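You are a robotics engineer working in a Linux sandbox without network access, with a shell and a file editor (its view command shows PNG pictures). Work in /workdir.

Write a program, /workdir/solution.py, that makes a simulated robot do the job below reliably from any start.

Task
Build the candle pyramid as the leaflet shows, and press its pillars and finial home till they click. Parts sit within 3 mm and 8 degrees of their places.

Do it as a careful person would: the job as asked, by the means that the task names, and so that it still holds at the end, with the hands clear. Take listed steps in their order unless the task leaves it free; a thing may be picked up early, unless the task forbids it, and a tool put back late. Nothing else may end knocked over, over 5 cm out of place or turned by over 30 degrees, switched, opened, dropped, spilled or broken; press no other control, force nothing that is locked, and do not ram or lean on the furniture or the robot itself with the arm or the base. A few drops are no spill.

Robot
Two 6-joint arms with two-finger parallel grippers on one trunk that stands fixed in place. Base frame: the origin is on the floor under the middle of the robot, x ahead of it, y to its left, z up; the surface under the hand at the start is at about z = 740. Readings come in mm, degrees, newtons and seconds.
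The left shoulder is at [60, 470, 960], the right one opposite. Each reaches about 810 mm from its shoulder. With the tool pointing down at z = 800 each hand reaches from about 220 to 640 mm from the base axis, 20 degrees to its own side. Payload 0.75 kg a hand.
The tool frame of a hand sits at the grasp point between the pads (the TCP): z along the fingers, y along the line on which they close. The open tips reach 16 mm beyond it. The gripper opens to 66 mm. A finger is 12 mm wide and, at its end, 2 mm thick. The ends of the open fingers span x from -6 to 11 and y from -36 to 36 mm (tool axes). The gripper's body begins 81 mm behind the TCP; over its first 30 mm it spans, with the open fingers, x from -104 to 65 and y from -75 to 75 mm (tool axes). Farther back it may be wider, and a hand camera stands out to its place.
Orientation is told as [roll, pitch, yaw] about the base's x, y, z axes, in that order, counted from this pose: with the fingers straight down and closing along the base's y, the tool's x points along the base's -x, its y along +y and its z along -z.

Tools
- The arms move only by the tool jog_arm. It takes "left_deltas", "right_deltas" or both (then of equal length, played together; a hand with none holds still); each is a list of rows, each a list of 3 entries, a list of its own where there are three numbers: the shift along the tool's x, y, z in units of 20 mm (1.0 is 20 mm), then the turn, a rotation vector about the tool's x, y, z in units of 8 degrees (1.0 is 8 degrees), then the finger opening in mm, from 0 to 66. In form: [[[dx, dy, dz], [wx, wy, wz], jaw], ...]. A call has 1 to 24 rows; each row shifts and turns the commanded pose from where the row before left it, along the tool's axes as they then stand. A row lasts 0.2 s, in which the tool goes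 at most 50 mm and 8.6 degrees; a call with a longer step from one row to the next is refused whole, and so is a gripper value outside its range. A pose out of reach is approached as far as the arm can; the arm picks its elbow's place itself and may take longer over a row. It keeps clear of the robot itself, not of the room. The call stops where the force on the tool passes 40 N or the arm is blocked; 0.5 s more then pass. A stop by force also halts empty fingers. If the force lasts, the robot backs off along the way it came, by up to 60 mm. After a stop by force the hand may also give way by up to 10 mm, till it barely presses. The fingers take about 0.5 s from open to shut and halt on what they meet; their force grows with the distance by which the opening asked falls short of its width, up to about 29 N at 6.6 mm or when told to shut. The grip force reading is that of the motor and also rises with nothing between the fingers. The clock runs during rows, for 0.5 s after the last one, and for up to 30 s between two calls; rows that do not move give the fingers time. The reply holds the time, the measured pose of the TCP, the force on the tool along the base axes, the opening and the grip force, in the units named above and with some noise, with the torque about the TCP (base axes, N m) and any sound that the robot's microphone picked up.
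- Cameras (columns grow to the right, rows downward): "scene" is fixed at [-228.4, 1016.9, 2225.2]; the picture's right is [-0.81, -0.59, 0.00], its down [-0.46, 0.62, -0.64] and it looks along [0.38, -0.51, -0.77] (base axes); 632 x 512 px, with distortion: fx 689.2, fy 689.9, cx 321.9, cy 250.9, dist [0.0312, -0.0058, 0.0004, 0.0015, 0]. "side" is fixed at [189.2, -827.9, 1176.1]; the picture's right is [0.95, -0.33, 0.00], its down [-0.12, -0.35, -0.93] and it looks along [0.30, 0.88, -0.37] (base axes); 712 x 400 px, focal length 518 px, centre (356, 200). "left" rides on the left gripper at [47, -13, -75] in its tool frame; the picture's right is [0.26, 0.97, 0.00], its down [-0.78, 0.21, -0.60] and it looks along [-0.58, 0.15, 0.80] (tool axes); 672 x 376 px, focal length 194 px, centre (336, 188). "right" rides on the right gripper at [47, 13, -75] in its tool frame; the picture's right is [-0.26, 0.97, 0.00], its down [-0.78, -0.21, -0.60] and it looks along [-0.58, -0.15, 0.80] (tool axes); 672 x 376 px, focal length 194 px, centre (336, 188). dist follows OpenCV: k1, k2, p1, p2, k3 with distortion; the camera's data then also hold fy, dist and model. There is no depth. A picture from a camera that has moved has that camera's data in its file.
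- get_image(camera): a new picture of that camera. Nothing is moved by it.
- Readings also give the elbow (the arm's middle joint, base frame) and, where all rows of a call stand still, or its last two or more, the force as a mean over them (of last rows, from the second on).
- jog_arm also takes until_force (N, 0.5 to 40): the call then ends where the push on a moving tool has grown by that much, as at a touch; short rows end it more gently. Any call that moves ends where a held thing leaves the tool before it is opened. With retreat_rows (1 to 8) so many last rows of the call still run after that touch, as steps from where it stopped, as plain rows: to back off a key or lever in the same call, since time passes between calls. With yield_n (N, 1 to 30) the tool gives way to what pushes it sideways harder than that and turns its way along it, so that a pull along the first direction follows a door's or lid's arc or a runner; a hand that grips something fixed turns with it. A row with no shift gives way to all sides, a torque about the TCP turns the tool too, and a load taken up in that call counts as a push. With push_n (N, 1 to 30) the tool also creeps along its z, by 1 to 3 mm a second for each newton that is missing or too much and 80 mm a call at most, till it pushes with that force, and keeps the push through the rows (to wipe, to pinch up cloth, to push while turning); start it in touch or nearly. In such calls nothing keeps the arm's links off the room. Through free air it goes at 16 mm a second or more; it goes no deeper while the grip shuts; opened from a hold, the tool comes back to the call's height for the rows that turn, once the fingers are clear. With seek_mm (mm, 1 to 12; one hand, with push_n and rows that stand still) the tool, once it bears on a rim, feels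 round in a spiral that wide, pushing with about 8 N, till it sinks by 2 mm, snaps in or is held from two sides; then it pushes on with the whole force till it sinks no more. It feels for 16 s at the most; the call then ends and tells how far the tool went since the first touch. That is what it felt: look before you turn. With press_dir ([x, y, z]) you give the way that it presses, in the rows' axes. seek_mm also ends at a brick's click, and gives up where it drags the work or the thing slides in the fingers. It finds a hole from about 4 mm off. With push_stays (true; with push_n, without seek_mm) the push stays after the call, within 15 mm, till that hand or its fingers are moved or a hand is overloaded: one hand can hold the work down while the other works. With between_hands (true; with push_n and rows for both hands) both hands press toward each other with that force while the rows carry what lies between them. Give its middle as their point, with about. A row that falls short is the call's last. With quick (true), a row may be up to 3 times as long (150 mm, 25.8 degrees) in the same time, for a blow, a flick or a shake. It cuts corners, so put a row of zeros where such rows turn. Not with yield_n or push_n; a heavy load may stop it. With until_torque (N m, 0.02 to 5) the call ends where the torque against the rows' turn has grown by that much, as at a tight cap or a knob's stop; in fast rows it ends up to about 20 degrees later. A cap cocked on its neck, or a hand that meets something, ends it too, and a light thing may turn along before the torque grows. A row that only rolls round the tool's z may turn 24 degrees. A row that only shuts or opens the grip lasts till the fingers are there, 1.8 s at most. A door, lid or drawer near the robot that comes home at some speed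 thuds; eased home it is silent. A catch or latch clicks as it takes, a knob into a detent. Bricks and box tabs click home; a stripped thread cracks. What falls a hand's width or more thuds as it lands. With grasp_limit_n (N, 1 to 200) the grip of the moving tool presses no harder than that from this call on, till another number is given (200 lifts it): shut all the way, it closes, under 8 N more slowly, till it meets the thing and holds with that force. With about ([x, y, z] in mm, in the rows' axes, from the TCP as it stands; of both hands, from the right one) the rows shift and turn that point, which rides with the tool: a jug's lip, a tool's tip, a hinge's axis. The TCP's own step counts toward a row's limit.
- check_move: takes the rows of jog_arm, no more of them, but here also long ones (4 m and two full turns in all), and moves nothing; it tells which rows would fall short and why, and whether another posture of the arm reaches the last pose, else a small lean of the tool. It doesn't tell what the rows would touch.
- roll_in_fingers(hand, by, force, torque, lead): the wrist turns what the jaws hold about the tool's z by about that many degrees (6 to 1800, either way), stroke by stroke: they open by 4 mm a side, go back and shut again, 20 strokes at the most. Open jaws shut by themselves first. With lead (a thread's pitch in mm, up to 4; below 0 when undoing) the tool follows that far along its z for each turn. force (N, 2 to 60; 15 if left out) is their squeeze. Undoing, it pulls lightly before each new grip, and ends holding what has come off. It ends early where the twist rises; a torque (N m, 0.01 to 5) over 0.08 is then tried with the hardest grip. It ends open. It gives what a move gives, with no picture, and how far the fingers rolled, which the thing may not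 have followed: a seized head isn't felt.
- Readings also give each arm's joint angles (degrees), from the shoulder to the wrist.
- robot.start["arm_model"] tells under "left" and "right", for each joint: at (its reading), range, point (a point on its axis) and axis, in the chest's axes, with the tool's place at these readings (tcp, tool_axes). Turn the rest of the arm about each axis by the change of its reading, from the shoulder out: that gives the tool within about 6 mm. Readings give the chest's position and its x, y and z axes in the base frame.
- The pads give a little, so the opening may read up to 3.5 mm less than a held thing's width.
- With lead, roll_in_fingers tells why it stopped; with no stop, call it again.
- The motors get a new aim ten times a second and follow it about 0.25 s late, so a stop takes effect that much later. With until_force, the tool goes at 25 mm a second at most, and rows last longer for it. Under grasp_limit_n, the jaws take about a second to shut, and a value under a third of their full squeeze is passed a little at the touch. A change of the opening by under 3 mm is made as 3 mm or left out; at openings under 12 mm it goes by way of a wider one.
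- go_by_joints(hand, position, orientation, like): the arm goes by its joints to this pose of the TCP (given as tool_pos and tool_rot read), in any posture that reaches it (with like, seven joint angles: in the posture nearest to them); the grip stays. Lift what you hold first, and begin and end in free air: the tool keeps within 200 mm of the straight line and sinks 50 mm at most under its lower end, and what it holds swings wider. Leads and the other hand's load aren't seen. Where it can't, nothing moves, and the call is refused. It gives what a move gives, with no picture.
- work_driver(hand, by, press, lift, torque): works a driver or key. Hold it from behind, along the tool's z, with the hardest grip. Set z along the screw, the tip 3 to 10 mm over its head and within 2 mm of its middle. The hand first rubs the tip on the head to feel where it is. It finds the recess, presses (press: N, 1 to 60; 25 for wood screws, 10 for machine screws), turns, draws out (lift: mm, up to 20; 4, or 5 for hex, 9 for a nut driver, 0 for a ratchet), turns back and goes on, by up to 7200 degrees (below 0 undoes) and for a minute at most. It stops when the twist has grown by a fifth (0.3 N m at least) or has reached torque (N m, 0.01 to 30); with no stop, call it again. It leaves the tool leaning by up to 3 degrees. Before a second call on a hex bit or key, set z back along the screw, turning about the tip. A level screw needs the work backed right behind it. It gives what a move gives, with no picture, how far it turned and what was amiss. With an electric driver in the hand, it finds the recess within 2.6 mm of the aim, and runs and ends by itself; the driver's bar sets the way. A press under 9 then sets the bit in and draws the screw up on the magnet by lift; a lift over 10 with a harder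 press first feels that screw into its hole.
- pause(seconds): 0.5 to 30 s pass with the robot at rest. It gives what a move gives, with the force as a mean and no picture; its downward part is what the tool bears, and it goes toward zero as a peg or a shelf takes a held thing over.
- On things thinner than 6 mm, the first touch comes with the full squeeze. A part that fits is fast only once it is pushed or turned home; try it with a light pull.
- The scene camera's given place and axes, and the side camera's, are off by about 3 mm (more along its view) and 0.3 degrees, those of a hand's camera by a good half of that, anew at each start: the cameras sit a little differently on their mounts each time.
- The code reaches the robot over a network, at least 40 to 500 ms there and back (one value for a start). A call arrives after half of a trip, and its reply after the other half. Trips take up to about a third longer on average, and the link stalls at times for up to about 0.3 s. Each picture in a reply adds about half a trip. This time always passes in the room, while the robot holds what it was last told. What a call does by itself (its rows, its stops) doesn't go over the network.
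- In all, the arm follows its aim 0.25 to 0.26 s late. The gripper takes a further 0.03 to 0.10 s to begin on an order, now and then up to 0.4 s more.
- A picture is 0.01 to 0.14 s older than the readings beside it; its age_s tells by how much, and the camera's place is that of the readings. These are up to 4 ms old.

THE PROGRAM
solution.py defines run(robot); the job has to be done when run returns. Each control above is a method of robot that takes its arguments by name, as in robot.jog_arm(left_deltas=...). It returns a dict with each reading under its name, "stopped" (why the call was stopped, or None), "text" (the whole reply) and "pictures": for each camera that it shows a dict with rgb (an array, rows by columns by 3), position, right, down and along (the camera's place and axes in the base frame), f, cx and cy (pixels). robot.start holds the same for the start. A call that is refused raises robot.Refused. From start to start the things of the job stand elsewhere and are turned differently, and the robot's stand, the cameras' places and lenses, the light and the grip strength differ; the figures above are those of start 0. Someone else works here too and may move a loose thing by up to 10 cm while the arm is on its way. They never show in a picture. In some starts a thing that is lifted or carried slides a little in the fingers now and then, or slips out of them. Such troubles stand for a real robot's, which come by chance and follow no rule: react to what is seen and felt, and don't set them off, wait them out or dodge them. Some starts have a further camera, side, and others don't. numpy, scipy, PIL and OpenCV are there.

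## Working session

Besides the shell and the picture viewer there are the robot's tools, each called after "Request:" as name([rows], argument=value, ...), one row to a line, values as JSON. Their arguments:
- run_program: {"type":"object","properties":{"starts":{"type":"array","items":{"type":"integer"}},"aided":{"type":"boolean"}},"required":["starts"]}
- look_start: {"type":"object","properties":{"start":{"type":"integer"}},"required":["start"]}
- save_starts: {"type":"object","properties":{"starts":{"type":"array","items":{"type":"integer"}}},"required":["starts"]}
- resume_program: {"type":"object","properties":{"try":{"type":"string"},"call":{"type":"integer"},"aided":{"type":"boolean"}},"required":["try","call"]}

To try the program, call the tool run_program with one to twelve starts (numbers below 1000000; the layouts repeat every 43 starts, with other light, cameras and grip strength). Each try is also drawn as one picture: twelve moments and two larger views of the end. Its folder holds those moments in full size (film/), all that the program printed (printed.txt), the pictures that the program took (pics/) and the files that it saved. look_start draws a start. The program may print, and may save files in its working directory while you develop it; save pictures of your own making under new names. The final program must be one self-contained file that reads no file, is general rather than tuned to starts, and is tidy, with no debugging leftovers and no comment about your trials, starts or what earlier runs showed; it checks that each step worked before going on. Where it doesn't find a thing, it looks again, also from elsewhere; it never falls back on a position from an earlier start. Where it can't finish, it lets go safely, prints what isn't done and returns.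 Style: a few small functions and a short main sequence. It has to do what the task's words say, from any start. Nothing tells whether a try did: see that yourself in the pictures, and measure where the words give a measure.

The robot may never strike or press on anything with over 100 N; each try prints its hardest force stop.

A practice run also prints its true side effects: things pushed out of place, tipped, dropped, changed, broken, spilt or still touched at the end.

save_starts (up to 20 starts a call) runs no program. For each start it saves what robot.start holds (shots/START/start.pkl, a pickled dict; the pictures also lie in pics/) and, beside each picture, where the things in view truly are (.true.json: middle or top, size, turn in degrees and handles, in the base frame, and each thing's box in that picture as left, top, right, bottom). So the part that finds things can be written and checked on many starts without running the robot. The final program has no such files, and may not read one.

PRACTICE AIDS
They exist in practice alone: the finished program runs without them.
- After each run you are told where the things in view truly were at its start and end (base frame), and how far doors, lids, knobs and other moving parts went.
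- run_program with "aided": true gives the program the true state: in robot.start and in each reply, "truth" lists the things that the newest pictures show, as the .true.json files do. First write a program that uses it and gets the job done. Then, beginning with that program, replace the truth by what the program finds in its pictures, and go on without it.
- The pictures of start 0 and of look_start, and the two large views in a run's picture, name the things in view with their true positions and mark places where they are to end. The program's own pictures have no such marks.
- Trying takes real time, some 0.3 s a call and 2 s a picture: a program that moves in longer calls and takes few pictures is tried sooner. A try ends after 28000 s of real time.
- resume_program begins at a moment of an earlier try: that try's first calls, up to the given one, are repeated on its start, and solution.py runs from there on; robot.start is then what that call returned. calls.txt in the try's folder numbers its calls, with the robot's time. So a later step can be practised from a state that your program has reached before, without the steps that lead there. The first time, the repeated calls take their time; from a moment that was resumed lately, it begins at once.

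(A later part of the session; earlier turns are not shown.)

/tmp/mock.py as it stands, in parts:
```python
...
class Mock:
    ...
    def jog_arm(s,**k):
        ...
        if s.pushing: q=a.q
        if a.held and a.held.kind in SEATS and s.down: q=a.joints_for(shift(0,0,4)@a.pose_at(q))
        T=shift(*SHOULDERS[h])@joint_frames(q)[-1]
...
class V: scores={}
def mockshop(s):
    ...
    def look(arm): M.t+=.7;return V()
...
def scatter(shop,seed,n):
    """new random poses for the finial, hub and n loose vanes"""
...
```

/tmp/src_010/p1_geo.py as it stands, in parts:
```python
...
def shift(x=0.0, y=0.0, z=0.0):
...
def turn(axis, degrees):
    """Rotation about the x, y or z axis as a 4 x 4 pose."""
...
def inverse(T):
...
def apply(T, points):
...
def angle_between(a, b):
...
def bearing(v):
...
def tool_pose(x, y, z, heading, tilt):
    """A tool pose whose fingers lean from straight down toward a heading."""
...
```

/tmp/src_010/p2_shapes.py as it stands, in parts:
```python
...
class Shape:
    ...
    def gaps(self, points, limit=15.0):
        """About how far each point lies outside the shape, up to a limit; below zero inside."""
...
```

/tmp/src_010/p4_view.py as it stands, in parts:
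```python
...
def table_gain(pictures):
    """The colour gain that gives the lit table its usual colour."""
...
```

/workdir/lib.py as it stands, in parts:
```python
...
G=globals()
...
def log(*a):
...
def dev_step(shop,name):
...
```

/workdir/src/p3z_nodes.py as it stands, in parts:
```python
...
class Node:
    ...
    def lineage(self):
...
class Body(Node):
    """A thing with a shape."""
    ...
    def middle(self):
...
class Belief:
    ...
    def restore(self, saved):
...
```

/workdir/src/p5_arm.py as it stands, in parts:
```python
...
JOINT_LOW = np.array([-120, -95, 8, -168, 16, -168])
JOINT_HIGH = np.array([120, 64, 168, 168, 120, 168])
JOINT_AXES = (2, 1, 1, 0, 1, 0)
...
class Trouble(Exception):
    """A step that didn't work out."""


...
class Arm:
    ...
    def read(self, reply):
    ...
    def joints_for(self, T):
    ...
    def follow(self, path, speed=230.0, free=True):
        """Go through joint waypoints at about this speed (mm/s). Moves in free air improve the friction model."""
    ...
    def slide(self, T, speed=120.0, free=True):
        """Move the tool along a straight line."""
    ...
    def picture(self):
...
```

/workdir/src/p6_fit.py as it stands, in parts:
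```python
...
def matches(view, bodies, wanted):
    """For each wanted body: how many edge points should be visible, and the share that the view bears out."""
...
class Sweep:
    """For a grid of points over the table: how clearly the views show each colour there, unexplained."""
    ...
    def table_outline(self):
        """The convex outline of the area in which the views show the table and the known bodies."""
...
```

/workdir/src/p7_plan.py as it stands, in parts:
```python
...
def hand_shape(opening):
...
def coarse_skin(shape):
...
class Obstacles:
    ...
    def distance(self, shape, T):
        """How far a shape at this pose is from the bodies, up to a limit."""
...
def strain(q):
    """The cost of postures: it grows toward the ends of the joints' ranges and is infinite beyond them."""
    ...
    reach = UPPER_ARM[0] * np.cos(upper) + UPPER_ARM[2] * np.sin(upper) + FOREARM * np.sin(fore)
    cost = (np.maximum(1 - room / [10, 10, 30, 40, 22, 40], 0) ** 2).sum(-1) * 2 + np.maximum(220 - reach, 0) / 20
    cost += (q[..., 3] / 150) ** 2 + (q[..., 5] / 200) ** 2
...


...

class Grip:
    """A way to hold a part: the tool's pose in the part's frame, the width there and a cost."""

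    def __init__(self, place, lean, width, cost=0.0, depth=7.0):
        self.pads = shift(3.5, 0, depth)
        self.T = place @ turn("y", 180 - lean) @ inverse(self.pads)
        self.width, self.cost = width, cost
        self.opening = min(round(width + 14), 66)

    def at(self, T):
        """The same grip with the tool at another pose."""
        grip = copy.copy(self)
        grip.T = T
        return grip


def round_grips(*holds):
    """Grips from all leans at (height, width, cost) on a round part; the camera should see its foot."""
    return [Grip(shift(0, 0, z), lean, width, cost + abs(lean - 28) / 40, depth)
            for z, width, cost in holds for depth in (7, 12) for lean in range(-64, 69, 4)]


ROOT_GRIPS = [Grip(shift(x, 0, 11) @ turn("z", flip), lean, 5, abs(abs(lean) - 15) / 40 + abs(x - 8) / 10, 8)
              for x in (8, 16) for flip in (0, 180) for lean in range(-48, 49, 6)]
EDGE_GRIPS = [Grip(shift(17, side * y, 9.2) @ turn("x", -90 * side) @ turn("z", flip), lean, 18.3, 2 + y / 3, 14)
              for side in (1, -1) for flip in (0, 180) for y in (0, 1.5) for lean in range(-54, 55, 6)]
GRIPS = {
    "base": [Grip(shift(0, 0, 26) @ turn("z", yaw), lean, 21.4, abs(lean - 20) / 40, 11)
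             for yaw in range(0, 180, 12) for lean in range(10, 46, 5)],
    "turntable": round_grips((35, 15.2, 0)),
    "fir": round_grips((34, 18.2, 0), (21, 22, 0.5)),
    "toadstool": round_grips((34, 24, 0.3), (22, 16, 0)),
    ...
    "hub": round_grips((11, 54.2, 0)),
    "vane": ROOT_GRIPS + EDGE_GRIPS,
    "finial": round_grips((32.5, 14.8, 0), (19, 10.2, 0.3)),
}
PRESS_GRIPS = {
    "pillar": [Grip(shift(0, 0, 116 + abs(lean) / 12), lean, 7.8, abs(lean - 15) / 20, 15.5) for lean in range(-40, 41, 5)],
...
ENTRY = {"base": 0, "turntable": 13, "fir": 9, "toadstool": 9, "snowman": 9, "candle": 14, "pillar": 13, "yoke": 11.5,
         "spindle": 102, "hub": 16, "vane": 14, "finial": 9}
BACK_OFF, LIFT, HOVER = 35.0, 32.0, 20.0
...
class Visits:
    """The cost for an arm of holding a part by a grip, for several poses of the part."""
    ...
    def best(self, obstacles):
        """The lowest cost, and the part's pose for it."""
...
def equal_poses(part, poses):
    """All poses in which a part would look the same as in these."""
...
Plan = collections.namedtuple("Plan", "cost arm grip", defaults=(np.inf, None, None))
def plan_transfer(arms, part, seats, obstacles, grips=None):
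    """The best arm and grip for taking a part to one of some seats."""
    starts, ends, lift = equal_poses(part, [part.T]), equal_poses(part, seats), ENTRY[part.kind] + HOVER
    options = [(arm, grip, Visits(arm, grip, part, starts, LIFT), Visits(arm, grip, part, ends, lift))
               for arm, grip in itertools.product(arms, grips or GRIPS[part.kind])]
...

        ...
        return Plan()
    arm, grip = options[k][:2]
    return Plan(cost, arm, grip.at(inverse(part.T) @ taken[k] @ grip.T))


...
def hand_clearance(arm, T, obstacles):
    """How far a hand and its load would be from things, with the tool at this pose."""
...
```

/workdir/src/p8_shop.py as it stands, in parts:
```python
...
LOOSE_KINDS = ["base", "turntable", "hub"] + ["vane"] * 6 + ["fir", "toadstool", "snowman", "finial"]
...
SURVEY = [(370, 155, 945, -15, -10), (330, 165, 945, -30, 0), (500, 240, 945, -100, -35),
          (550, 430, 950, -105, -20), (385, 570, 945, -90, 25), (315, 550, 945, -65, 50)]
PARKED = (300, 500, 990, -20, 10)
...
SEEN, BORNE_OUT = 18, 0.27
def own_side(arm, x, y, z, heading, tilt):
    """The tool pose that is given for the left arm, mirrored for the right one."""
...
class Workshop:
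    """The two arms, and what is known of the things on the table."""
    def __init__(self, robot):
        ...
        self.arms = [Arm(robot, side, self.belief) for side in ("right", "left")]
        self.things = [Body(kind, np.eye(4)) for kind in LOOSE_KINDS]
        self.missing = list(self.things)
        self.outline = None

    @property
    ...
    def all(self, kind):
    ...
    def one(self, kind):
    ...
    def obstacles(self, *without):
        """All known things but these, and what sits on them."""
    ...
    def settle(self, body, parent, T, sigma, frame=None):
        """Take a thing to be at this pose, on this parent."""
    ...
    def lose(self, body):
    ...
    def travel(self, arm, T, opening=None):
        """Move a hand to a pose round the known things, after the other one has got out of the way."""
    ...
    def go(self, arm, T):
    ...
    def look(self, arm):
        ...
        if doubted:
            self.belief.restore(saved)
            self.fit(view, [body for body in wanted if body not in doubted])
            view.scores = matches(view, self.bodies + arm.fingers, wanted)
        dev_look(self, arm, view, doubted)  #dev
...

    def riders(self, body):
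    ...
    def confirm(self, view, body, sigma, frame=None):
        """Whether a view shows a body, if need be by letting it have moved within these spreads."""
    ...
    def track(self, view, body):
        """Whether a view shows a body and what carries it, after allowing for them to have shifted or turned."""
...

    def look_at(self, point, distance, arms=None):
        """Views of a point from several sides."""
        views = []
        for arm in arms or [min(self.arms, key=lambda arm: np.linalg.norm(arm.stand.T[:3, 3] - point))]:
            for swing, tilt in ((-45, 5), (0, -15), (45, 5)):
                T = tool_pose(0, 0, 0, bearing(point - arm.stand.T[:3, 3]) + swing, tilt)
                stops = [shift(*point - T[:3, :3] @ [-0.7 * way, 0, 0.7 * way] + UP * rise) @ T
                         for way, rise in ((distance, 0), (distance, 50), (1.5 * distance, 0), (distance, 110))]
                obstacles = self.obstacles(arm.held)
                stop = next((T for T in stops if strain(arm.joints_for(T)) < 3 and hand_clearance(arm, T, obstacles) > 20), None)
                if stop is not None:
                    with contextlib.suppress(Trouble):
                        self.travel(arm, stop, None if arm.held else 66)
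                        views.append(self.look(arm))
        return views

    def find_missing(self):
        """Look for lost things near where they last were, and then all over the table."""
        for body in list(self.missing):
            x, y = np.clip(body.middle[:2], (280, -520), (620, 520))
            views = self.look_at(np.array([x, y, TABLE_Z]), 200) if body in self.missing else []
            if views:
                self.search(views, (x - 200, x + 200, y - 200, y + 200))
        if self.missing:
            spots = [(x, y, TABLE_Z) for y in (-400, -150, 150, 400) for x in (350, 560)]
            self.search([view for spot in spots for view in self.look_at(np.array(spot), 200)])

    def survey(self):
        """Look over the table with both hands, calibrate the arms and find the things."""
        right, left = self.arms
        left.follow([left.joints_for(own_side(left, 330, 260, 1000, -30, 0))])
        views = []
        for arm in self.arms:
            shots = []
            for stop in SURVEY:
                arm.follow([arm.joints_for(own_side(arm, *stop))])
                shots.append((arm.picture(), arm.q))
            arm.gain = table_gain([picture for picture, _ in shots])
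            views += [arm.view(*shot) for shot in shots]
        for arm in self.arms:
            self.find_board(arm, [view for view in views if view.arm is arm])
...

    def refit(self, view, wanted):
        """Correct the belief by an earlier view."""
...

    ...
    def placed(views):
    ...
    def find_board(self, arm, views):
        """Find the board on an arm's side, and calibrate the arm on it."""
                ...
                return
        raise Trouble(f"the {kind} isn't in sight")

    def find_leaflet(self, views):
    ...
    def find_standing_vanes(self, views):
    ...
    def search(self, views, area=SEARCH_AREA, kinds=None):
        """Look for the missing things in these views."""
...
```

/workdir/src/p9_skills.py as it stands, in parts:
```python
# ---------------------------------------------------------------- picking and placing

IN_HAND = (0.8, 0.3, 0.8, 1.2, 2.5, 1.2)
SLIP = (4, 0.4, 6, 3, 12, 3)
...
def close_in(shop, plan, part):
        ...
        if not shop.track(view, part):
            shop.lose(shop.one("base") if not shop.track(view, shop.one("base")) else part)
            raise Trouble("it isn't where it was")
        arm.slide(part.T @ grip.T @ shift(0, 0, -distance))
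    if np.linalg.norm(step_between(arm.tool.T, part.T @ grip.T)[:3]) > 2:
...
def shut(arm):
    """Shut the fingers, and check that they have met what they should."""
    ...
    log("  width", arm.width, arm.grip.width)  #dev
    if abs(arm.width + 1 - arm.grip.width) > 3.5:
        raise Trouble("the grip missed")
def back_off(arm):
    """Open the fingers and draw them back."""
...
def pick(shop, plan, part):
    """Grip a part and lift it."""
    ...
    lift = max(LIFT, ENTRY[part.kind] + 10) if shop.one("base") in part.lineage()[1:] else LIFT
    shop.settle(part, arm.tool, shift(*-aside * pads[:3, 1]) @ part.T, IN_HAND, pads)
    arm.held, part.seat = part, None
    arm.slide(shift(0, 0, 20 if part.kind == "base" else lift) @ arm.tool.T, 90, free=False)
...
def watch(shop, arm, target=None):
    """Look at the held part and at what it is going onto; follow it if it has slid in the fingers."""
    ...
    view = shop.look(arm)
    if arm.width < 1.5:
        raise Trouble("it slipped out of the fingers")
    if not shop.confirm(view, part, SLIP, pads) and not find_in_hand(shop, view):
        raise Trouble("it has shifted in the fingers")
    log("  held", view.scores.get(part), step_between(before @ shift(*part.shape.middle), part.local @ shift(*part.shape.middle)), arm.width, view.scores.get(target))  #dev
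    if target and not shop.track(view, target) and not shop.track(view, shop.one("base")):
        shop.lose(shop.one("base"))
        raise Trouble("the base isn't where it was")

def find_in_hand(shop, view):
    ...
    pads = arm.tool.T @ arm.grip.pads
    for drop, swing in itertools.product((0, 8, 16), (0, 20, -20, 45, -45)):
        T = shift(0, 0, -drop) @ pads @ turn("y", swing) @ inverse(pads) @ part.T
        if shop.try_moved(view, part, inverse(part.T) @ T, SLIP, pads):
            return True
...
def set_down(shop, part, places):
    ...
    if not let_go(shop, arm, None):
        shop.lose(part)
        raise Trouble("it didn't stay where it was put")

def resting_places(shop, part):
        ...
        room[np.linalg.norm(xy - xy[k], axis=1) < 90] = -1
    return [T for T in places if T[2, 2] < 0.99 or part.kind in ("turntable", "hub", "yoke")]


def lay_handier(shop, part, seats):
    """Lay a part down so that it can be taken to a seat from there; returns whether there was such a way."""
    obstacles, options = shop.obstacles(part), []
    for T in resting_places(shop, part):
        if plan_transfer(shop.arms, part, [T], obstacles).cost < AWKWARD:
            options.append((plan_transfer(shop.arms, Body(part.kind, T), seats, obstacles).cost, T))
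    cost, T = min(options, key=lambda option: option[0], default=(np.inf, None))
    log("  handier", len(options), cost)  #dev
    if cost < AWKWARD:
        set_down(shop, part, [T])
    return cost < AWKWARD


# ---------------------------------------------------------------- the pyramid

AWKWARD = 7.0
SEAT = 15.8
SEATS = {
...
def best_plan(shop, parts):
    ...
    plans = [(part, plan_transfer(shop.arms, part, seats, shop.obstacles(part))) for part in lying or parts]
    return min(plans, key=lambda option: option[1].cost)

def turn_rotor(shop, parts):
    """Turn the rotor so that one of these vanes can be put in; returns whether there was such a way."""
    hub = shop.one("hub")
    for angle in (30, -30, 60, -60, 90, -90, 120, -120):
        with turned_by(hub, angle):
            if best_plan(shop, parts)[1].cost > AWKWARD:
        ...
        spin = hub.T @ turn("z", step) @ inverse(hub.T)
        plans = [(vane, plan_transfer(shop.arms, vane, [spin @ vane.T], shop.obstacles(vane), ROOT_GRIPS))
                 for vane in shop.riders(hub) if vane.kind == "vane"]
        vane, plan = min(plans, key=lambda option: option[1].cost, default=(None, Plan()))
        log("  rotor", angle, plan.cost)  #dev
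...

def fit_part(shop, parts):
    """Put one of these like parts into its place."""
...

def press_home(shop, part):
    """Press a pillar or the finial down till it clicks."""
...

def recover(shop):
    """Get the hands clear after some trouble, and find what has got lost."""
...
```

```bash
cd /workdir; python3 - <<'E'
p='src/p7_plan.py';s=open(p).read()
a=s.index('class Grip:');b=s.index('def round_grips')
s=s[:a]+'''class Grip:
    """A way to take a part, with the tool's pose in the part's frame as it closes in (T) and once it holds.

    The two differ where the fingers come in rolled against a flat part and turn it as they shut.
    A rough grip is only good for laying a part elsewhere.
    """

    def __init__(self, place, lean, width, cost=0.0, depth=7.0, roll=0, rough=False):
        self.pads = shift(3.5, 0, depth)
        self.T, self.held = (place @ turn("x", angle) @ turn("y", 180 - lean) @ inverse(self.pads) for angle in (roll, 0))
        self.width, self.cost, self.rough = width, cost, rough
        self.play = 3 if rough else 1 + abs(roll) / 14
        self.opening = min(round(width + 14), 66)

    def but(self, **changes):
        grip = copy.copy(self)
        vars(grip).update(changes)
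        return grip


'''+s[b:]
a=s.index('ROOT_GRIPS =');b=s.index('GRIPS = {')
s=s[:a]+'''ROOT_GRIPS = [Grip(shift(x, 0, 11) @ turn("z", flip), lean, 5, abs(abs(lean) - 15) / 40 + abs(x - 8) / 10, 8)
              for x in (8, 16) for flip in (0, 180) for lean in range(-48, 49, 6)]
ROLLED_GRIPS = [Grip(shift(x, 0, 12) @ turn("z", flip), lean, 5, abs(abs(lean) - 12) / 40 + 0.5 + abs(roll) / 30, 10, roll)
                for x in (8, 16) for flip in (0, 180) for lean in range(-36, 37, 12) for roll in (-26, -18, -9, 9, 18, 26)]
EDGE_GRIPS = [Grip(shift(x, y, z) @ turn("x", roll + side) @ turn("z", flip), lean, width,
                   abs(lean) / 60 + abs(roll) / 20 + abs(y) / 2 + width / 40, 14, rough=True)
              for x, z, width in ((16, 9.2, 18.3), (0, 2.3, 32)) for side, sign in ((90, -1), (-90, 1)) for y in (0, 1.5 * sign)
              for flip in (0, 180) for lean in range(-48, 49, 12) for roll in (-26, -13, 0, 13, 26)]
'''+s[b:]
s=s.replace('"vane": ROOT_GRIPS + EDGE_GRIPS,','"vane": ROOT_GRIPS + ROLLED_GRIPS,')
s=s.replace('PRESS_GRIPS = {','ROUGH_GRIPS = {"vane": EDGE_GRIPS}\nPRESS_GRIPS = {')
s=s.replace('''Visits(arm, grip, part, starts, LIFT), Visits(arm, grip, part, ends, lift))''','''Visits(arm, grip, part, starts, LIFT), Visits(arm, grip.but(T=grip.held), part, ends, lift))''')
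s=s.replace('''    arm, grip = options[k][:2]
    return Plan(cost, arm, grip.at(inverse(part.T) @ taken[k] @ grip.T))''','''    arm, grip = options[k][:2]
    spin = inverse(part.T) @ taken[k]
    return Plan(cost, arm, grip.but(T=spin @ grip.T, held=spin @ grip.held))''')
open(p,'w').write(s)
E
cat > /tmp/t17.py <<'E'
from mock import *
lib.G['log']=lambda *a:None
def tower(s):
    shop=pickle.load(open(f'/tmp/tower{s}.pkl','rb'));return shop
if __name__=='__main__':
  for s in (35,1,4,5,7,11,18,21,22,37):
    shop=tower(s)
    for v in shop.all('vane'):
        if v.T[2,2]>.9: continue
        ob=shop.obstacles(v);seats=[seat_pose(shop,'vane',k) for k in range(6)]
        out=[]
        for name,gr in (('root',GRIPS['vane']),('edge',EDGE_GRIPS)):
            for arm in shop.arms:
                V=[Visits(arm,g,v,np.array([v.T]),LIFT) for g in gr]
                pk=[g.cost+x.best(ob)[0] for g,x in zip(gr,V)]
                st=[x.strains[0] for x in V]
                out.append(f'{name} {arm.side[0]} reach {np.isfinite(st).sum()} picks {np.isfinite(pk).sum()} {min(pk):.1f}') if np.isfinite(st).sum() else None
        t=time.time();c=plan_transfer(shop.arms,v,seats,ob).cost
        print(s,v.middle.round(),v.T[2,:3].round(2),round(bearing(v.T[:3,0])),' | '.join(out),'plan %.1f %.1fs'%(c,time.time()-t),flush=True)
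E
cd /tmp; export OMP_NUM_THREADS=1 OPENBLAS_NUM_THREADS=1; python3 t17.py
```

```text
35 [304. 354. 753.] [ 0.02 -0.86  0.51] -98 root l reach 185 picks 0 inf | edge l reach 217 picks 68 2.7 plan inf 0.4s
35 [618. 542. 749.] [-0.09 -0.84  0.54] 86 root l reach 183 picks 0 inf | edge l reach 34 picks 34 3.5 plan inf 0.4s
35 [345. 440. 752.] [-0.12 -0.67  0.73] -17 root l reach 236 picks 60 2.4 | edge l reach 298 picks 29 3.1 plan 3.8 0.2s
35 [384. 529. 760.] [ 0.04 -0.56  0.83] -162 root l reach 223 picks 82 1.7 | edge l reach 307 picks 100 1.0 plan 4.1 0.2s
1 [347. 386. 750.] [ 0.06 -0.97  0.24] -150 root l reach 92 picks 0 inf | edge l reach 280 picks 18 2.1 plan inf 0.3s
4 [304. 489. 753.] [ 0.01 -0.85  0.52] -97 root l reach 198 picks 0 inf | edge l reach 182 picks 35 2.5 plan inf 0.4s
4 [578. 297. 751.] [-0.03 -0.94  0.34] -164 edge l reach 159 picks 50 3.2 plan inf 0.1s
5 [369. 382. 754.] [ 0.14 -0.94  0.31] -71 root l reach 108 picks 0 inf | edge l reach 268 picks 57 2.0 plan inf 0.3s
7 [322. 476. 753.] [ 0.01 -0.85  0.53] -69 root l reach 198 picks 0 inf | edge l reach 193 picks 32 3.0 plan inf 0.4s
11 [345. 244. 751.] [ 0.17 -0.98  0.02] -102 edge l reach 316 picks 53 1.7 plan inf 0.2s
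11 [366. 482. 751.] [ 0.16 -0.99  0.02] 83 root l reach 32 picks 0 inf | edge l reach 297 picks 41 2.0 plan inf 0.2s
18 [666. 350. 750.] [-0.15 -0.64  0.75] 87 root l reach 177 picks 49 2.6 plan 3.8 0.2s
18 [346. 262. 751.] [ 0.17 -0.99  0.03] -98 root l reach 2 picks 0 inf | edge l reach 312 picks 5 6.2 plan inf 0.2s
21 [537. 253. 754.] [ 0.14 -0.95  0.27] 37 root l reach 162 picks 0 inf | edge l reach 209 picks 35 1.7 plan inf 0.4s
22 [602. 408. 752.] [-0.09 -0.71  0.7 ] -99 edge l reach 306 picks 44 3.3 plan inf 0.2s
22 [673. 157. 751.] [ 0.16 -0.99  0.03] 158  plan inf 0.2s
37 [659. 420. 754.] [ 0.24 -0.97  0.06] -96 edge l reach 102 picks 10 4.2 plan inf 0.2s
```

```bash
cd /tmp; cat > t18.py <<'E'
from t17 import *
shop=tower(7);v=[v for v in shop.all('vane') if v.T[2,2]<.9][0];ob=shop.obstacles(v);arm=shop.arms[1]
print('lowest',apply(v.T,v.shape.vertices)[:,2].min())
for g in ROLLED_GRIPS:
    T=v.T@g.T
    if abs(g.T[0,2])>.05 or T[2,2]>-.7: continue
    o=hand_shape(g.opening)
    print((g.T@g.pads)[:3,3],'tilt',round(angle_between(T[:3,2],-UP)),'strain',Visits(arm,g,v,np.array([v.T]),LIFT).strains,'self',o.gaps(apply(inverse(g.T),coarse_skin(v.shape))).min().round(1),'floor',[round(apply(T,r.reshape(-1,3))[:,2].min()-740,1) for _,r in o.solids],'dist',ob.distance(o,T))
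E
export OMP_NUM_THREADS=1 OPENBLAS_NUM_THREADS=1; python3 t18.py; cd /workdir; grep -n "but(\|\.at(" src/*.py
```

```text
lowest 740.7068749772856
[ 8.  0. 12.] tilt 40 strain [0.19] self 3.2 floor [32.5, 50.1, 77.4, 86.3, 78.4, 5.1, 31.0, 32.4, 17.7, 61.7, 62.9] dist -6.301785827009258
[ 8.  0. 12.] tilt 32 strain [0.18] self 2.2 floor [48.5, 61.0, 88.9, 99.0, 93.7, 5.9, 38.6, 40.3, 16.3, 63.8, 65.5] dist -5.003405204641597
[ 8.  0. 12.] tilt 32 strain [0.22] self 2.2 floor [48.5, 61.9, 86.8, 98.2, 93.6, 16.3, 63.8, 65.8, 5.9, 38.5, 40.6] dist -5.003405204641595
[ 8.  0. 12.] tilt 40 strain [0.22] self 3.2 floor [32.4, 51.0, 75.2, 85.5, 78.3, 17.8, 61.6, 63.3, 5.2, 30.9, 32.7] dist -5.510656566917338
[16.  0. 12.] tilt 40 strain [0.18] self 2.4 floor [32.6, 50.2, 77.4, 86.4, 78.4, 5.2, 31.1, 32.5, 17.8, 61.7, 63.0] dist -6.301785827009258
[16.  0. 12.] tilt 32 strain [0.18] self 2.1 floor [48.6, 61.1, 89.0, 99.1, 93.7, 6.0, 38.7, 40.4, 16.4, 63.9, 65.5] dist -4.886184261851149
[16.  0. 12.] tilt 32 strain [0.23] self 2.1 floor [48.6, 62.0, 86.8, 98.3, 93.7, 16.4, 63.8, 65.9, 6.0, 38.6, 40.7] dist -4.886184261851145
[16.  0. 12.] tilt 40 strain [0.22] self 2.4 floor [32.5, 51.1, 75.2, 85.6, 78.4, 17.8, 61.7, 63.4, 5.2, 31.0, 32.8] dist -6.301785827009258
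src/p7_plan.py:78:    def but(self, **changes):
src/p7_plan.py:166:    options = [(arm, grip, Visits(arm, grip, part, starts, LIFT), Visits(arm, grip.but(T=grip.held), part, ends, lift))
src/p7_plan.py:180:    return Plan(cost, arm, grip.but(T=spin @ grip.T, held=spin @ grip.held))
src/p9_skills.py:86:    visits = Visits(arm, arm.grip.at(inverse(part.local)), part, equal_poses(part, places), entry + HOVER)
```

```bash
cd /workdir; python3 - <<'E'
from tools import *
s=load(0)
for j in s['arm_model']['left']['joints'] if isinstance(s['arm_model']['left'],dict) and 'joints' in s['arm_model']['left'] else [s['arm_model']['left']]: print(j)
print(s['left_joint angles'] if 'left_joint angles' in s else [k for k in s])
E
grep -n "LOW\|HIGH\|lim" kin.py | head; grep -il "out of reach" runs/*/out.txt | head
```

```text
{'at': [41.16, 9.82, 0.0, 88.1, 0.06, 83.08, 40.95], 'range': [[-175.0, 175.0], [-104.0, 70.0], [0.0, 0.0], [2.0, 178.0], [-175.0, 175.0], [-105.0, 126.0], [-175.0, 175.0]], 'point': [[60.0, 470.0, -48.0], [60.0, 470.0, 0.0], [60.0, 470.0, 0.0], [142.7, 397.7, 285.4], [291.8, 267.3, 257.9], [366.4, 202.1, 244.1], [365.0, 203.2, 139.4]], 'axis': [[0.0, 0.0, -1.0], [0.6582, 0.7529, 0.0], [0.0, 0.0, 0.0], [0.6582, 0.7529, 0.0], [-0.7457, 0.6519, 0.1378], [0.6581, 0.7529, -0.001], [0.0138, -0.0108, 0.9998]], 'slides': [False, False, False, False, False, False, False], 'tcp': [363.7, 204.3, 44.4], 'tool_axes': [[-0.9999, 0.0027, 0.013], [0.0028, 0.9999, 0.0107], [-0.013, 0.0108, -0.9999]]}
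[41.2, 9.8, 0.0, 88.1, 0.1, 83.1, 41.0]
```

```bash
cd /workdir; python3 - <<'E'
def sub(p,*pairs):
    s=open(p).read()
    for a,b in pairs:
        assert s.count(a)==1,(p,a,s.count(a))
        s=s.replace(a,b)
    open(p,'w').write(s)
def between(p,a,b,new):
    s=open(p).read();i=s.index(a);j=s.index(b,i) if b else len(s)
    open(p,'w').write(s[:i]+new+s[j:])
sub('src/p5_arm.py',('[120, 64, 168','[120, 68, 168'),
('''    """A step that didn't work out."""
''','''    """A step that didn't work out, with the thing that may be elsewhere than it was thought to be."""

    def __init__(self, text, suspect=None):
        super().__init__(text)
        self.suspect = suspect
'''))
sub('src/p7_plan.py',('room / [10, 10, 30','room / [10, 13, 30'))
between('src/p8_shop.py','    def look_at(','    def refit(','''    def look_at(self, point, distance, arms=None):
        """Views of a point from several sides, each as soon as it is taken."""
        for arm in arms or [min(self.arms, key=lambda arm: np.linalg.norm(arm.stand.T[:3, 3] - point))]:
            for swing, tilt in ((-45, 5), (0, -15), (45, 5)):
                T = tool_pose(0, 0, 0, bearing(point - arm.stand.T[:3, 3]) + swing, tilt)
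                stops = [shift(*point - T[:3, :3] @ [-0.7 * way, 0, 0.7 * way] + UP * rise) @ T
                         for way, rise in ((distance, 0), (distance, 50), (1.5 * distance, 0), (distance, 110))]
                obstacles = self.obstacles(arm.held)
                stop = next((T for T in stops if strain(arm.joints_for(T)) < 3 and hand_clearance(arm, T, obstacles) > 20), None)
                if stop is not None:
                    with contextlib.suppress(Trouble):
                        self.travel(arm, stop, None if arm.held else 66)
                        yield self.look(arm)

    def look_again(self, body):
        """Look from several sides where a thing last was; if it is gone, search the table round there."""
        x, y = np.clip(body.middle[:2], (280, -520), (620, 520))
        views = []
        for view in self.look_at(np.array([x, y, TABLE_Z if body in self.missing else body.middle[2]]), 200):
            views.append(view)
            if view.scores.get(body, (0,))[0] >= SEEN and self.track(view, body):
                return
        self.lose(body)
        if views:
            self.search(views, (x - 200, x + 200, y - 200, y + 200))

    def find_missing(self):
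        """Search all over the table for the missing things; returns whether none is left missing."""
        for distance in (200, 140):
            if self.missing:
                spots = [(x, y, TABLE_Z) for y in (-400, -150, 150, 400) for x in (350, 560)]
                self.search([view for spot in spots for view in self.look_at(np.array(spot), distance)])
        return not self.missing

    def survey(self, offset):
        """Look over the table with both hands, calibrate the arms and find the things."""
        self.things = [Body(kind, np.eye(4)) for kind in LOOSE_KINDS]
        self.missing = list(self.things)
        right, left = self.arms
        left.follow([left.joints_for(own_side(left, 330, 260, 1000, -30, 0))])
        views = []
        for arm in self.arms:
            shots = []
            for stop in SURVEY:
                arm.follow([arm.joints_for(own_side(arm, *np.add(stop, offset)))])
                shots.append((arm.picture(), arm.q))
            arm.gain = table_gain([picture for picture, _ in shots])
            views += [arm.view(*shot) for shot in shots]
        for arm in self.arms:
            self.find_board(arm, [view for view in views if view.arm is arm])
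        self.outline = Sweep(self.placed(views), self.bodies, (100, 900, -900, 900), 1).table_outline()
        self.search([view for view in views if view.arm is left], (200, 800, -300, 340), ["base"])
        for view in views[::-1]:
            own = self.one(view.arm.side + " board")
            self.refit(view, [body for body in self.bodies if own not in body.lineage()])
        self.find_leaflet(self.placed(views))
        self.find_standing_vanes(views)
        self.search(views)

''')
sub('src/p8_shop.py',('''        self.things = [Body(kind, np.eye(4)) for kind in LOOSE_KINDS]
        self.missing = list(self.things)
        self.outline = None
''','''        self.things, self.missing, self.outline = [], [], None
'''),('''                return
        raise Trouble(f"the {kind} isn't in sight")''','''                return
        self.belief.restore(saved)
        raise Trouble(f"the {kind} isn't in sight")'''))
p='src/p9_skills.py'
sub(p,('''            shop.lose(shop.one("base") if not shop.track(view, shop.one("base")) else part)
            raise Trouble("it isn't where it was")
''','''            raise Trouble("it isn't where it was", part if shop.track(view, part.lineage()[-1]) else part.lineage()[-1])
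'''),
('''    if abs(arm.width + 1 - arm.grip.width) > 3.5:''','''    if arm.width < EMPTY or abs(arm.width + 1 - arm.grip.width) > 3.5 * arm.grip.play:'''),
('''    shop.settle(part, arm.tool, shift(*-aside * pads[:3, 1]) @ part.T, IN_HAND, pads)
''','''    T = shift(*-aside * pads[:3, 1]) @ part.T @ grip.T @ inverse(grip.held)
    shop.settle(part, arm.tool, T, np.multiply(IN_HAND, grip.play), pads)
'''),
('PECKS =','EMPTY = 1.5\nPECKS ='),
('''    if arm.width < 1.5:
        raise Trouble("it slipped out of the fingers")
    if not shop.confirm(view, part, SLIP, pads) and not find_in_hand(shop, view):
        raise Trouble("it has shifted in the fingers")
''','''    if arm.width < EMPTY:
        raise Trouble("it slipped out of the fingers")
    if not shop.confirm(view, part, SLIP, pads) and not find_in_hand(shop, view):
        arm.grip = arm.grip.but(rough=True)
        if target:
            raise Trouble("it has shifted in the fingers")
'''),
('''        shop.lose(shop.one("base"))
        raise Trouble("the base isn't where it was")''','''        raise Trouble("the base isn't where it was", shop.one("base"))'''),
('arm.grip.at(inverse(part.local))','arm.grip.but(T=inverse(part.local))'),
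('''        shop.lose(part)
        raise Trouble("it didn't stay where it was put")''','''        raise Trouble("it didn't stay where it was put", part)'''),
('''    for drop, swing in itertools.product((0, 8, 16), (0, 20, -20, 45, -45)):
        T = shift(0, 0, -drop) @ pads @ turn("y", swing) @ inverse(pads) @ part.T
''','''    swings = [turn("y", angle) for angle in (0, 20, -20, 45, -45)] + [turn("x", angle) for angle in (20, -20)]
    for drop, swing in itertools.product((0, 8, 16), swings):
        T = shift(0, 0, -drop) @ pads @ swing @ inverse(pads) @ part.T
'''),
('''shop.obstacles(vane), ROOT_GRIPS))
                 for vane in shop.riders(hub) if vane.kind == "vane"]''','''shop.obstacles(*vanes), ROOT_GRIPS))
                 for vane in vanes]'''),
('''    hub = shop.one("hub")
    for angle in (30, -30, 60, -60, 90, -90, 120, -120):''','''    hub = shop.one("hub")
    vanes = [vane for vane in shop.all("vane") if vane.seat is not None]
    for angle in (30, -30, 60, -60, 90, -90, 120, -120) if vanes else ():'''),
('''min(plans, key=lambda option: option[1].cost, default=(None, Plan()))''','''min(plans, key=lambda option: option[1].cost)'''),
)
between(p,'def lay_handier','# ------','''def lay_handier(shop, part, seats):
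    """Lay a part down so that it can better be taken to a seat; returns whether there was such a way."""
    obstacles, places = shop.obstacles(part), resting_places(shop, part)
    costs = np.array([plan_transfer(shop.arms, Body(part.kind, T), seats, obstacles).cost for T in places])
    handy = [T for T, cost in zip(places, costs) if cost < min(costs.min() + 1.5, AWKWARD)]
    for options in (handy, places) if handy else ():
        plan = plan_transfer(shop.arms, part, options, obstacles, GRIPS[part.kind] + ROUGH_GRIPS.get(part.kind, []))
        log("  handier", len(options), "of", len(places), costs.min().round(1), round(plan.cost, 2), plan.arm and plan.grip.width)  #dev
        if plan.cost < (AWKWARD + 2 if options is handy else np.inf):
            pick(shop, plan, part)
            set_down(shop, part, options)
            return True
    return False


''')
between(p,'def fit_part','def press_home','''def take_next(shop, parts):
    """Pick up one of these like parts, or else make one handier to take."""
    kind = parts[0].kind
    part, plan = best_plan(shop, parts)
    log("PLAN", kind, plan.arm and plan.arm.side, round(plan.cost, 2), *([(plan.grip.T @ plan.grip.pads)[:3, 3], plan.grip.T[:3, 2], plan.arm.joints_for(part.T @ plan.grip.T).round()] if plan.arm else []))  #dev
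    if plan.cost > AWKWARD:
        if kind == "vane" and turn_rotor(shop, parts):
            return
        if lay_handier(shop, part, [seat_pose(shop, kind, k) for k in free_seats(shop, kind)]):
            return
    if not plan.arm:
        raise Trouble("no grip would do")
    pick(shop, plan, part)


def put_in(shop, arm):
    """Put the held part into a free seat, or else lay it down."""
    part = arm.held
    target, free = shop.one(SEATS[part.kind][0]), free_seats(shop, part.kind)
    chosen = not arm.grip.rough and carry(shop, arm, [seat_pose(shop, part.kind, k) for k in free], target)
    if not chosen:
        return set_down(shop, part, resting_places(shop, part))
    k, spin, clicks = free[chosen[0]], chosen[1], arm.clicks

    def place():
        return seat_pose(shop, part.kind, k) @ spin
    for mouth in (ENTRY["spindle"], 19.5) if part.kind == "spindle" else (ENTRY[part.kind],):
        thread(shop, arm, target, place, mouth)
    lower(arm, place())
    part.clicked = arm.clicks > clicks
    watch(shop, arm, target)
    if not let_go(shop, arm, target):
        raise Trouble("it didn't stay in its place", part)
    if not sits(shop, part, k):
        raise Trouble("it doesn't sit right")
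    part.seat = k


def fit_part(shop, parts):
    """Put one of these like parts into its place, unless it is there already."""
    if not any(arm.held for arm in shop.arms):
        for part, k in itertools.product(parts, free_seats(shop, parts[0].kind)):
            if shop.one("base") in part.lineage() and sits(shop, part, k):
                part.seat = k
                return
        take_next(shop, parts)
    for arm in shop.arms:
        if arm.held:
            put_in(shop, arm)


''')
between(p,'def recover',None,'''def recover(shop, suspect):
    """Get the hands clear after some trouble, and look for what may have got lost."""
    suspects = [suspect] if suspect else []
    for arm in shop.arms:
        with contextlib.suppress(Trouble):
            if arm.held and arm.width < EMPTY:
                suspects.append(arm.held)
                shop.lose(arm.held)
                arm.held = None
            if arm.held:
                arm.slide(shift(0, 0, 25) @ arm.tool.T, 80, free=False)
            elif arm.grip:
                back_off(arm)
    for body in suspects:
        shop.look_again(body)


def build(shop):
    """Work through the leaflet; returns the name of the step that couldn't be done, if any."""
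    tries = collections.Counter()
    while step := next_step(shop):
        name, action, subject = step
        tries[name] += 1
        dev_step(shop, name)  #dev
        if tries[name] > TRIES or not shop.find_missing():
            return name
        try:
            action(shop, subject)
        except Trouble as trouble:
            log("TROUBLE", name, trouble)  #dev
            recover(shop, trouble.suspect)
    return None


def inspect(shop):
    """Look at the pyramid from all round; returns the parts that aren't seen in their places."""
    parts = [body for body in shop.things if body.kind in SEATS and body.seat is not None]
    shares = collections.defaultdict(list)
    for view in shop.look_at(shop.one("base").T[:3, 3] + UP * 110, 210, shop.arms):
        shop.track(view, shop.one("hub"))
        for part, (count, share) in matches(view, shop.bodies + view.arm.fingers, parts).items():
            shares[part] += [share] if count >= SEEN else []
    log("INSPECT", [(part.kind, np.round(shares[part], 2)) for part in parts])  #dev
    return [part for part in parts if max(shares[part], default=1) < BORNE_OUT or not sits(shop, part, part.seat)]


def mend(shop):
    """Put back small parts that have come out of place; returns what is still amiss, if anything."""
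    amiss = inspect(shop)
    if amiss and all(part.kind in ("fir", "toadstool", "snowman", "candle", "vane") for part in amiss):
        for part in amiss:
            part.seat = None
            shop.look_again(part)
        if undone := build(shop):
            return undone
        amiss = inspect(shop)
    return ", ".join(f"the seat of a {part.kind}" for part in amiss)


def clear_hands(shop):
    """Lay down what is still held, and take the hands away."""
    for arm in shop.arms:
        with contextlib.suppress(Trouble):
            if arm.held:
                set_down(shop, arm.held, resting_places(shop, arm.held))
        with contextlib.suppress(Trouble):
            if arm.grip:
                back_off(arm)
        with contextlib.suppress(Trouble):
            shop.go(arm, own_side(arm, *PARKED))


def find_things(shop):
    """Survey the table, if need be again from elsewhere; returns whether that worked."""
    for offset in ((0, 0, 0, 0, 0), (-20, 30, 30, 10, 5)):
        with contextlib.suppress(Trouble):
            shop.survey(offset)
            return shop.find_missing()
    return False


def run(robot):
    shop = Workshop(robot)
    undone = build(shop) or mend(shop) if find_things(shop) else "finding all the parts"
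    clear_hands(shop)
    print(f"Not done: {undone}, and what comes after." if undone else "The pyramid is built.")
''')
sub(p,('AWKWARD = 7.0\n','AWKWARD, TRIES = 7.0, 8\n'),('''if T[2, 2] < 0.99 or part.kind in ("turntable", "hub", "yoke")]''','''if (T[2, 2] < 0.99 or part.kind in ("turntable", "hub", "yoke"))
            and (T[2, 1] < 0 or part.kind != "vane")]'''))
E
cd /tmp; sed -i 's/shop.survey()/shop.survey((0,0,0,0,0))/' t14.py; sed -i 's/a.held.kind in SEATS and s.down/a.held.kind in SEATS and s.down/' mock.py
cat > t19.py <<'E'
from mock import *
keep=sys.argv[2].split(',')
def lg(*a):
    if a[0].strip() in keep: print('%.1f'%(time.time()-t0),*a)
lib.G['log']=lg
for s in eval(sys.argv[1]):
    shop,M=mockshop(s%100)
    if s>=100: scatter(shop,s,s//100%5)
    t0=time.time();r=build(shop);print('==',s,r,'cpu %.0f sim %.0f calls %d'%(time.time()-t0,M.t,M.calls),shop.one('base').T[:2,3],flush=True)
E
export OMP_NUM_THREADS=1 OPENBLAS_NUM_THREADS=1; (timeout 560 python3 t19.py "(7,22,1,4,5)" TROUBLE,rotor,handier > m1.txt 2>&1 &) ; timeout 560 python3 t19.py "(37,35,11,18,21)" TROUBLE,rotor,handier > m2.txt 2>&1; sleep 15; cut -c1-170 m1.txt m2.txt
```

```text
20.0   handier 18 of 48 2.5 5.7 18.3
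== 7 None cpu 29 sim 637 calls 295 [359.82  59.84]
18.5   handier 20 of 48 2.6 3.97 18.3
31.8   handier 20 of 48 2.6 inf None
32.6   handier 48 of 48 2.6 inf None
32.6 TROUBLE vane 2 no grip would do
44.7   handier 20 of 48 2.6 inf None
45.6   handier 48 of 48 2.6 inf None
45.6 TROUBLE vane 2 no grip would do
57.1   handier 20 of 48 2.6 inf None
57.9   handier 48 of 48 2.6 inf None
57.9 TROUBLE vane 2 no grip would do
69.4   handier 20 of 48 2.6 inf None
70.1   handier 48 of 48 2.6 inf None
70.1 TROUBLE vane 2 no grip would do
81.2   handier 20 of 48 2.6 inf None
81.9   handier 48 of 48 2.6 inf None
81.9 TROUBLE vane 2 no grip would do
93.2   handier 20 of 48 2.6 inf None
94.0   handier 48 of 48 2.6 inf None
94.0 TROUBLE vane 2 no grip would do
106.2   handier 20 of 48 2.6 inf None
107.1   handier 48 of 48 2.6 inf None
107.1 TROUBLE vane 2 no grip would do
119.5   handier 20 of 48 2.6 inf None
120.3   handier 48 of 48 2.6 inf None
120.3 TROUBLE vane 2 no grip would do
== 22 vane 2 cpu 120 sim 459 calls 214 [467.72  24.23]
20.5   handier 18 of 48 2.5 3.31 18.3
27.7   rotor 30 2.2463185152985563
38.6   handier 17 of 24 3.0 inf None
39.1   handier 24 of 24 3.0 inf None
39.1 TROUBLE finial 1 no grip would do
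49.5   handier 17 of 24 3.0 inf None
49.9   handier 24 of 24 3.0 inf None
49.9 TROUBLE finial 1 no grip would do
60.2   handier 17 of 24 3.0 inf None
60.6   handier 24 of 24 3.0 inf None
60.6 TROUBLE finial 1 no grip would do
70.4   handier 17 of 24 3.0 inf None
70.8   handier 24 of 24 3.0 inf None
70.8 TROUBLE finial 1 no grip would do
80.3   handier 17 of 24 3.0 inf None
80.7   handier 24 of 24 3.0 inf None
80.7 TROUBLE finial 1 no grip would do
89.8   handier 17 of 24 3.0 inf None
90.3   handier 24 of 24 3.0 inf None
90.3 TROUBLE finial 1 no grip would do
99.3   handier 17 of 24 3.0 inf None
99.7   handier 24 of 24 3.0 inf None
99.7 TROUBLE finial 1 no grip would do
109.7   handier 17 of 24 3.0 inf None
110.1   handier 24 of 24 3.0 inf None
110.1 TROUBLE finial 1 no grip would do
== 1 finial 1 cpu 110 sim 596 calls 277 [413.85 -23.88]
18.7   handier 17 of 48 2.3 3.23 18.3
33.1   handier 19 of 48 2.4 3.36 18.3
50.2   handier 11 of 24 3.1 inf None
50.9   handier 24 of 24 3.1 inf None
50.9 TROUBLE finial 1 no grip would do
62.9   handier 11 of 24 3.1 inf None
63.7   handier 24 of 24 3.1 inf None
63.7 TROUBLE finial 1 no grip would do
75.6   handier 11 of 24 3.1 inf None
76.4   handier 24 of 24 3.1 inf None
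76.4 TROUBLE finial 1 no grip would do
88.1   handier 11 of 24 3.1 inf None
88.8   handier 24 of 24 3.1 inf None
88.8 TROUBLE finial 1 no grip would do
100.3   handier 11 of 24 3.1 inf None
101.1   handier 24 of 24 3.1 inf None
101.1 TROUBLE finial 1 no grip would do
110.9   handier 11 of 24 3.1 inf None
111.5   handier 24 of 24 3.1 inf None
111.5 TROUBLE finial 1 no grip would do
122.6   handier 11 of 24 3.1 inf None
123.4   handier 24 of 24 3.1 inf None
123.4 TROUBLE finial 1 no grip would do
134.8   handier 11 of 24 3.1 inf None
135.7   handier 24 of 24 3.1 inf None
135.7 TROUBLE finial 1 no grip would do
== 4 finial 1 cpu 136 sim 610 calls 284 [359.8   83.81]
20.1   handier 20 of 48 2.5 4.04 18.3
40.3   handier 17 of 24 3.1 inf None
41.9   handier 24 of 24 3.1 inf None
41.9 TROUBLE finial 1 no grip would do
55.3   handier 17 of 24 3.1 inf None
56.8   handier 24 of 24 3.1 inf None
56.8 TROUBLE finial 1 no grip would do
69.7   handier 17 of 24 3.1 inf None
71.4   handier 24 of 24 3.1 inf None
71.4 TROUBLE finial 1 no grip would do
84.2   handier 17 of 24 3.1 inf None
85.7   handier 24 of 24 3.1 inf None
85.7 TROUBLE finial 1 no grip would do
98.4   handier 17 of 24 3.1 inf None
99.9   handier 24 of 24 3.1 inf None
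99.9 TROUBLE finial 1 no grip would do
112.4   handier 17 of 24 3.1 inf None
113.5   handier 24 of 24 3.1 inf None
113.5 TROUBLE finial 1 no grip would do
122.8   handier 17 of 24 3.1 inf None
124.2   handier 24 of 24 3.1 inf None
124.2 TROUBLE finial 1 no grip would do
136.7   handier 17 of 24 3.1 inf None
138.1   handier 24 of 24 3.1 inf None
138.1 TROUBLE finial 1 no grip would do
== 5 finial 1 cpu 138 sim 598 calls 274 [407.66  23.83]
19.2   handier 17 of 48 2.5 7.77 18.3
27.2   rotor 30 2.2733112643957276
41.5   handier 19 of 24 3.1 inf None
43.3   handier 24 of 24 3.1 inf None
43.3 TROUBLE finial 1 no grip would do
57.2   handier 19 of 24 3.1 inf None
58.9   handier 24 of 24 3.1 inf None
58.9 TROUBLE finial 1 no grip would do
72.6   handier 19 of 24 3.1 inf None
74.4   handier 24 of 24 3.1 inf None
74.4 TROUBLE finial 1 no grip would do
87.6   handier 19 of 24 3.1 inf None
89.4   handier 24 of 24 3.1 inf None
89.4 TROUBLE finial 1 no grip would do
102.2   handier 19 of 24 3.1 inf None
104.0   handier 24 of 24 3.1 inf None
104.0 TROUBLE finial 1 no grip would do
115.9   handier 19 of 24 3.1 inf None
117.7   handier 24 of 24 3.1 inf None
117.7 TROUBLE finial 1 no grip would do
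130.9   handier 19 of 24 3.1 inf None
132.9   handier 24 of 24 3.1 inf None
132.9 TROUBLE finial 1 no grip would do
146.3   handier 19 of 24 3.1 inf None
148.3   handier 24 of 24 3.1 inf None
148.3 TROUBLE finial 1 no grip would do
== 37 finial 1 cpu 148 sim 611 calls 279 [419.73   5.64]
30.2   handier 18 of 48 2.4 3.42 18.3
48.0   handier 14 of 48 2.4 3.42 18.3
51.9 TROUBLE finial 1 no free way
52.7 TROUBLE finial 1 no free way
== 35 None cpu 54 sim 655 calls 306 [353.89  77.89]
19.4   handier 19 of 48 2.4 3.3 18.3
33.3   handier 18 of 48 2.6 3.25 18.3
49.0   handier 15 of 24 3.1 inf None
49.4   handier 24 of 24 3.1 inf None
49.4 TROUBLE finial 1 no grip would do
60.1   handier 15 of 24 3.1 inf None
60.5   handier 24 of 24 3.1 inf None
60.5 TROUBLE finial 1 no grip would do
71.2   handier 15 of 24 3.1 inf None
71.6   handier 24 of 24 3.1 inf None
71.6 TROUBLE finial 1 no grip would do
82.2   handier 15 of 24 3.1 inf None
82.6   handier 24 of 24 3.1 inf None
82.6 TROUBLE finial 1 no grip would do
93.9   handier 15 of 24 3.1 inf None
94.3   handier 24 of 24 3.1 inf None
94.3 TROUBLE finial 1 no grip would do
105.8   handier 15 of 24 3.1 inf None
106.2   handier 24 of 24 3.1 inf None
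106.2 TROUBLE finial 1 no grip would do
117.7   handier 15 of 24 3.1 inf None
118.1   handier 24 of 24 3.1 inf None
118.1 TROUBLE finial 1 no grip would do
129.4   handier 15 of 24 3.1 inf None
129.8   handier 24 of 24 3.1 inf None
129.8 TROUBLE finial 1 no grip would do
== 11 finial 1 cpu 130 sim 620 calls 285 [407.96  47.77]
21.3   handier 18 of 48 2.5 11.86 18.3
22.3   handier 48 of 48 2.5 13.16 18.3
37.0   handier 16 of 24 3.1 inf None
37.3   handier 24 of 24 3.1 inf None
37.3 TROUBLE finial 1 no grip would do
47.4   handier 16 of 24 3.1 inf None
47.7   handier 24 of 24 3.1 inf None
47.7 TROUBLE finial 1 no grip would do
58.7   handier 16 of 24 3.1 inf None
59.0   handier 24 of 24 3.1 inf None
59.0 TROUBLE finial 1 no grip would do
70.0   handier 16 of 24 3.1 inf None
70.3   handier 24 of 24 3.1 inf None
70.3 TROUBLE finial 1 no grip would do
81.4   handier 16 of 24 3.1 inf None
81.7   handier 24 of 24 3.1 inf None
81.7 TROUBLE finial 1 no grip would do
92.7   handier 16 of 24 3.1 inf None
93.1   handier 24 of 24 3.1 inf None
93.1 TROUBLE finial 1 no grip would do
104.4   handier 16 of 24 3.1 inf None
104.7   handier 24 of 24 3.1 inf None
104.7 TROUBLE finial 1 no grip would do
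116.2   handier 16 of 24 3.1 inf None
116.5   handier 24 of 24 3.1 inf None
116.5 TROUBLE finial 1 no grip would do
== 18 finial 1 cpu 117 sim 591 calls 270 [407.78 -11.85]
```

```bash
cd /tmp; cat > t18.py <<'E'
from t17 import *
for s in (35,1,4,5,7,11,18,21,22,37):
    shop=tower(s);v=shop.one('finial');arm=shop.arms[1];B=shop.one('left board')
    for x in shop.all('vane'): shop.lose(x)
    ob=shop.obstacles(v);L=inverse(B.T)@v.T
    gr=GRIPS['finial'];V=[Visits(arm,g,v,equal_poses(v,[v.T]),LIFT) for g in gr];c=[x.best(ob)[0] for x in V]
    print(s,v.middle.round(),'local',L[:3,3].round(1),'axis',L[:3,2].round(2),'lowest %.1f'%(apply(v.T,v.shape.vertices)[:,2].min()),'reach',sum(np.isfinite(x.strains).any() for x in V),'picks',np.isfinite(c).sum(),round(min(c),1),'plan',round(plan_transfer(shop.arms,v,[seat_pose(shop,'finial',0)],ob).cost,1))
E
export OMP_NUM_THREADS=1 OPENBLAS_NUM_THREADS=1; python3 t18.py
```

```text
35 [435. 312. 758.] local [-84.9 -30.    7.6] axis [ 0.09 -0.99  0.09] lowest 748.3 reach 105 picks 32 0.8 plan 2.6
1 [618. 183. 758.] local [ 40.  -20.2   7.9] axis [-0.25 -0.97  0.08] lowest 748.6 reach 33 picks 0 inf plan inf
4 [512. 322. 757.] local [-15.3 -35.8   8.4] axis [ 0.27 -0.96  0.05] lowest 749.0 reach 71 picks 0 inf plan inf
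5 [505. 192. 748.] local [ -45.4 -124.2   -0.7] axis [-0.69 -0.73  0.04] lowest 739.9 reach 115 picks 2 2.4 plan 5.8
7 [510. 232. 748.] local [  11.1 -138.2   -0.9] axis [-0.97  0.22  0.03] lowest 739.7 reach 136 picks 10 3.4 plan 5.7
11 [592. 281. 757.] local [-18.4 -54.9   7.6] axis [0.82 0.56 0.06] lowest 748.2 reach 28 picks 0 inf plan inf
18 [547. 108. 752.] local [-37.4 -80.8   9.8] axis [ 0.06 -0.96 -0.27] lowest 740.9 reach 0 picks 0 inf plan inf
21 [346. 195. 748.] local [-112.1 -123.    -0.8] axis [-0.89 -0.45  0.02] lowest 739.8 reach 136 picks 0 inf plan inf
22 [588. 324. 757.] local [-48.9  34.8   7.3] axis [0.55 0.83 0.08] lowest 748.0 reach 67 picks 14 1.2 plan 2.7
37 [494. 151. 748.] local [ -63.9 -107.2    0.2] axis [-0.93 -0.36 -0.02] lowest 740.1 reach 126 picks 3 1.8 plan 6.1
```

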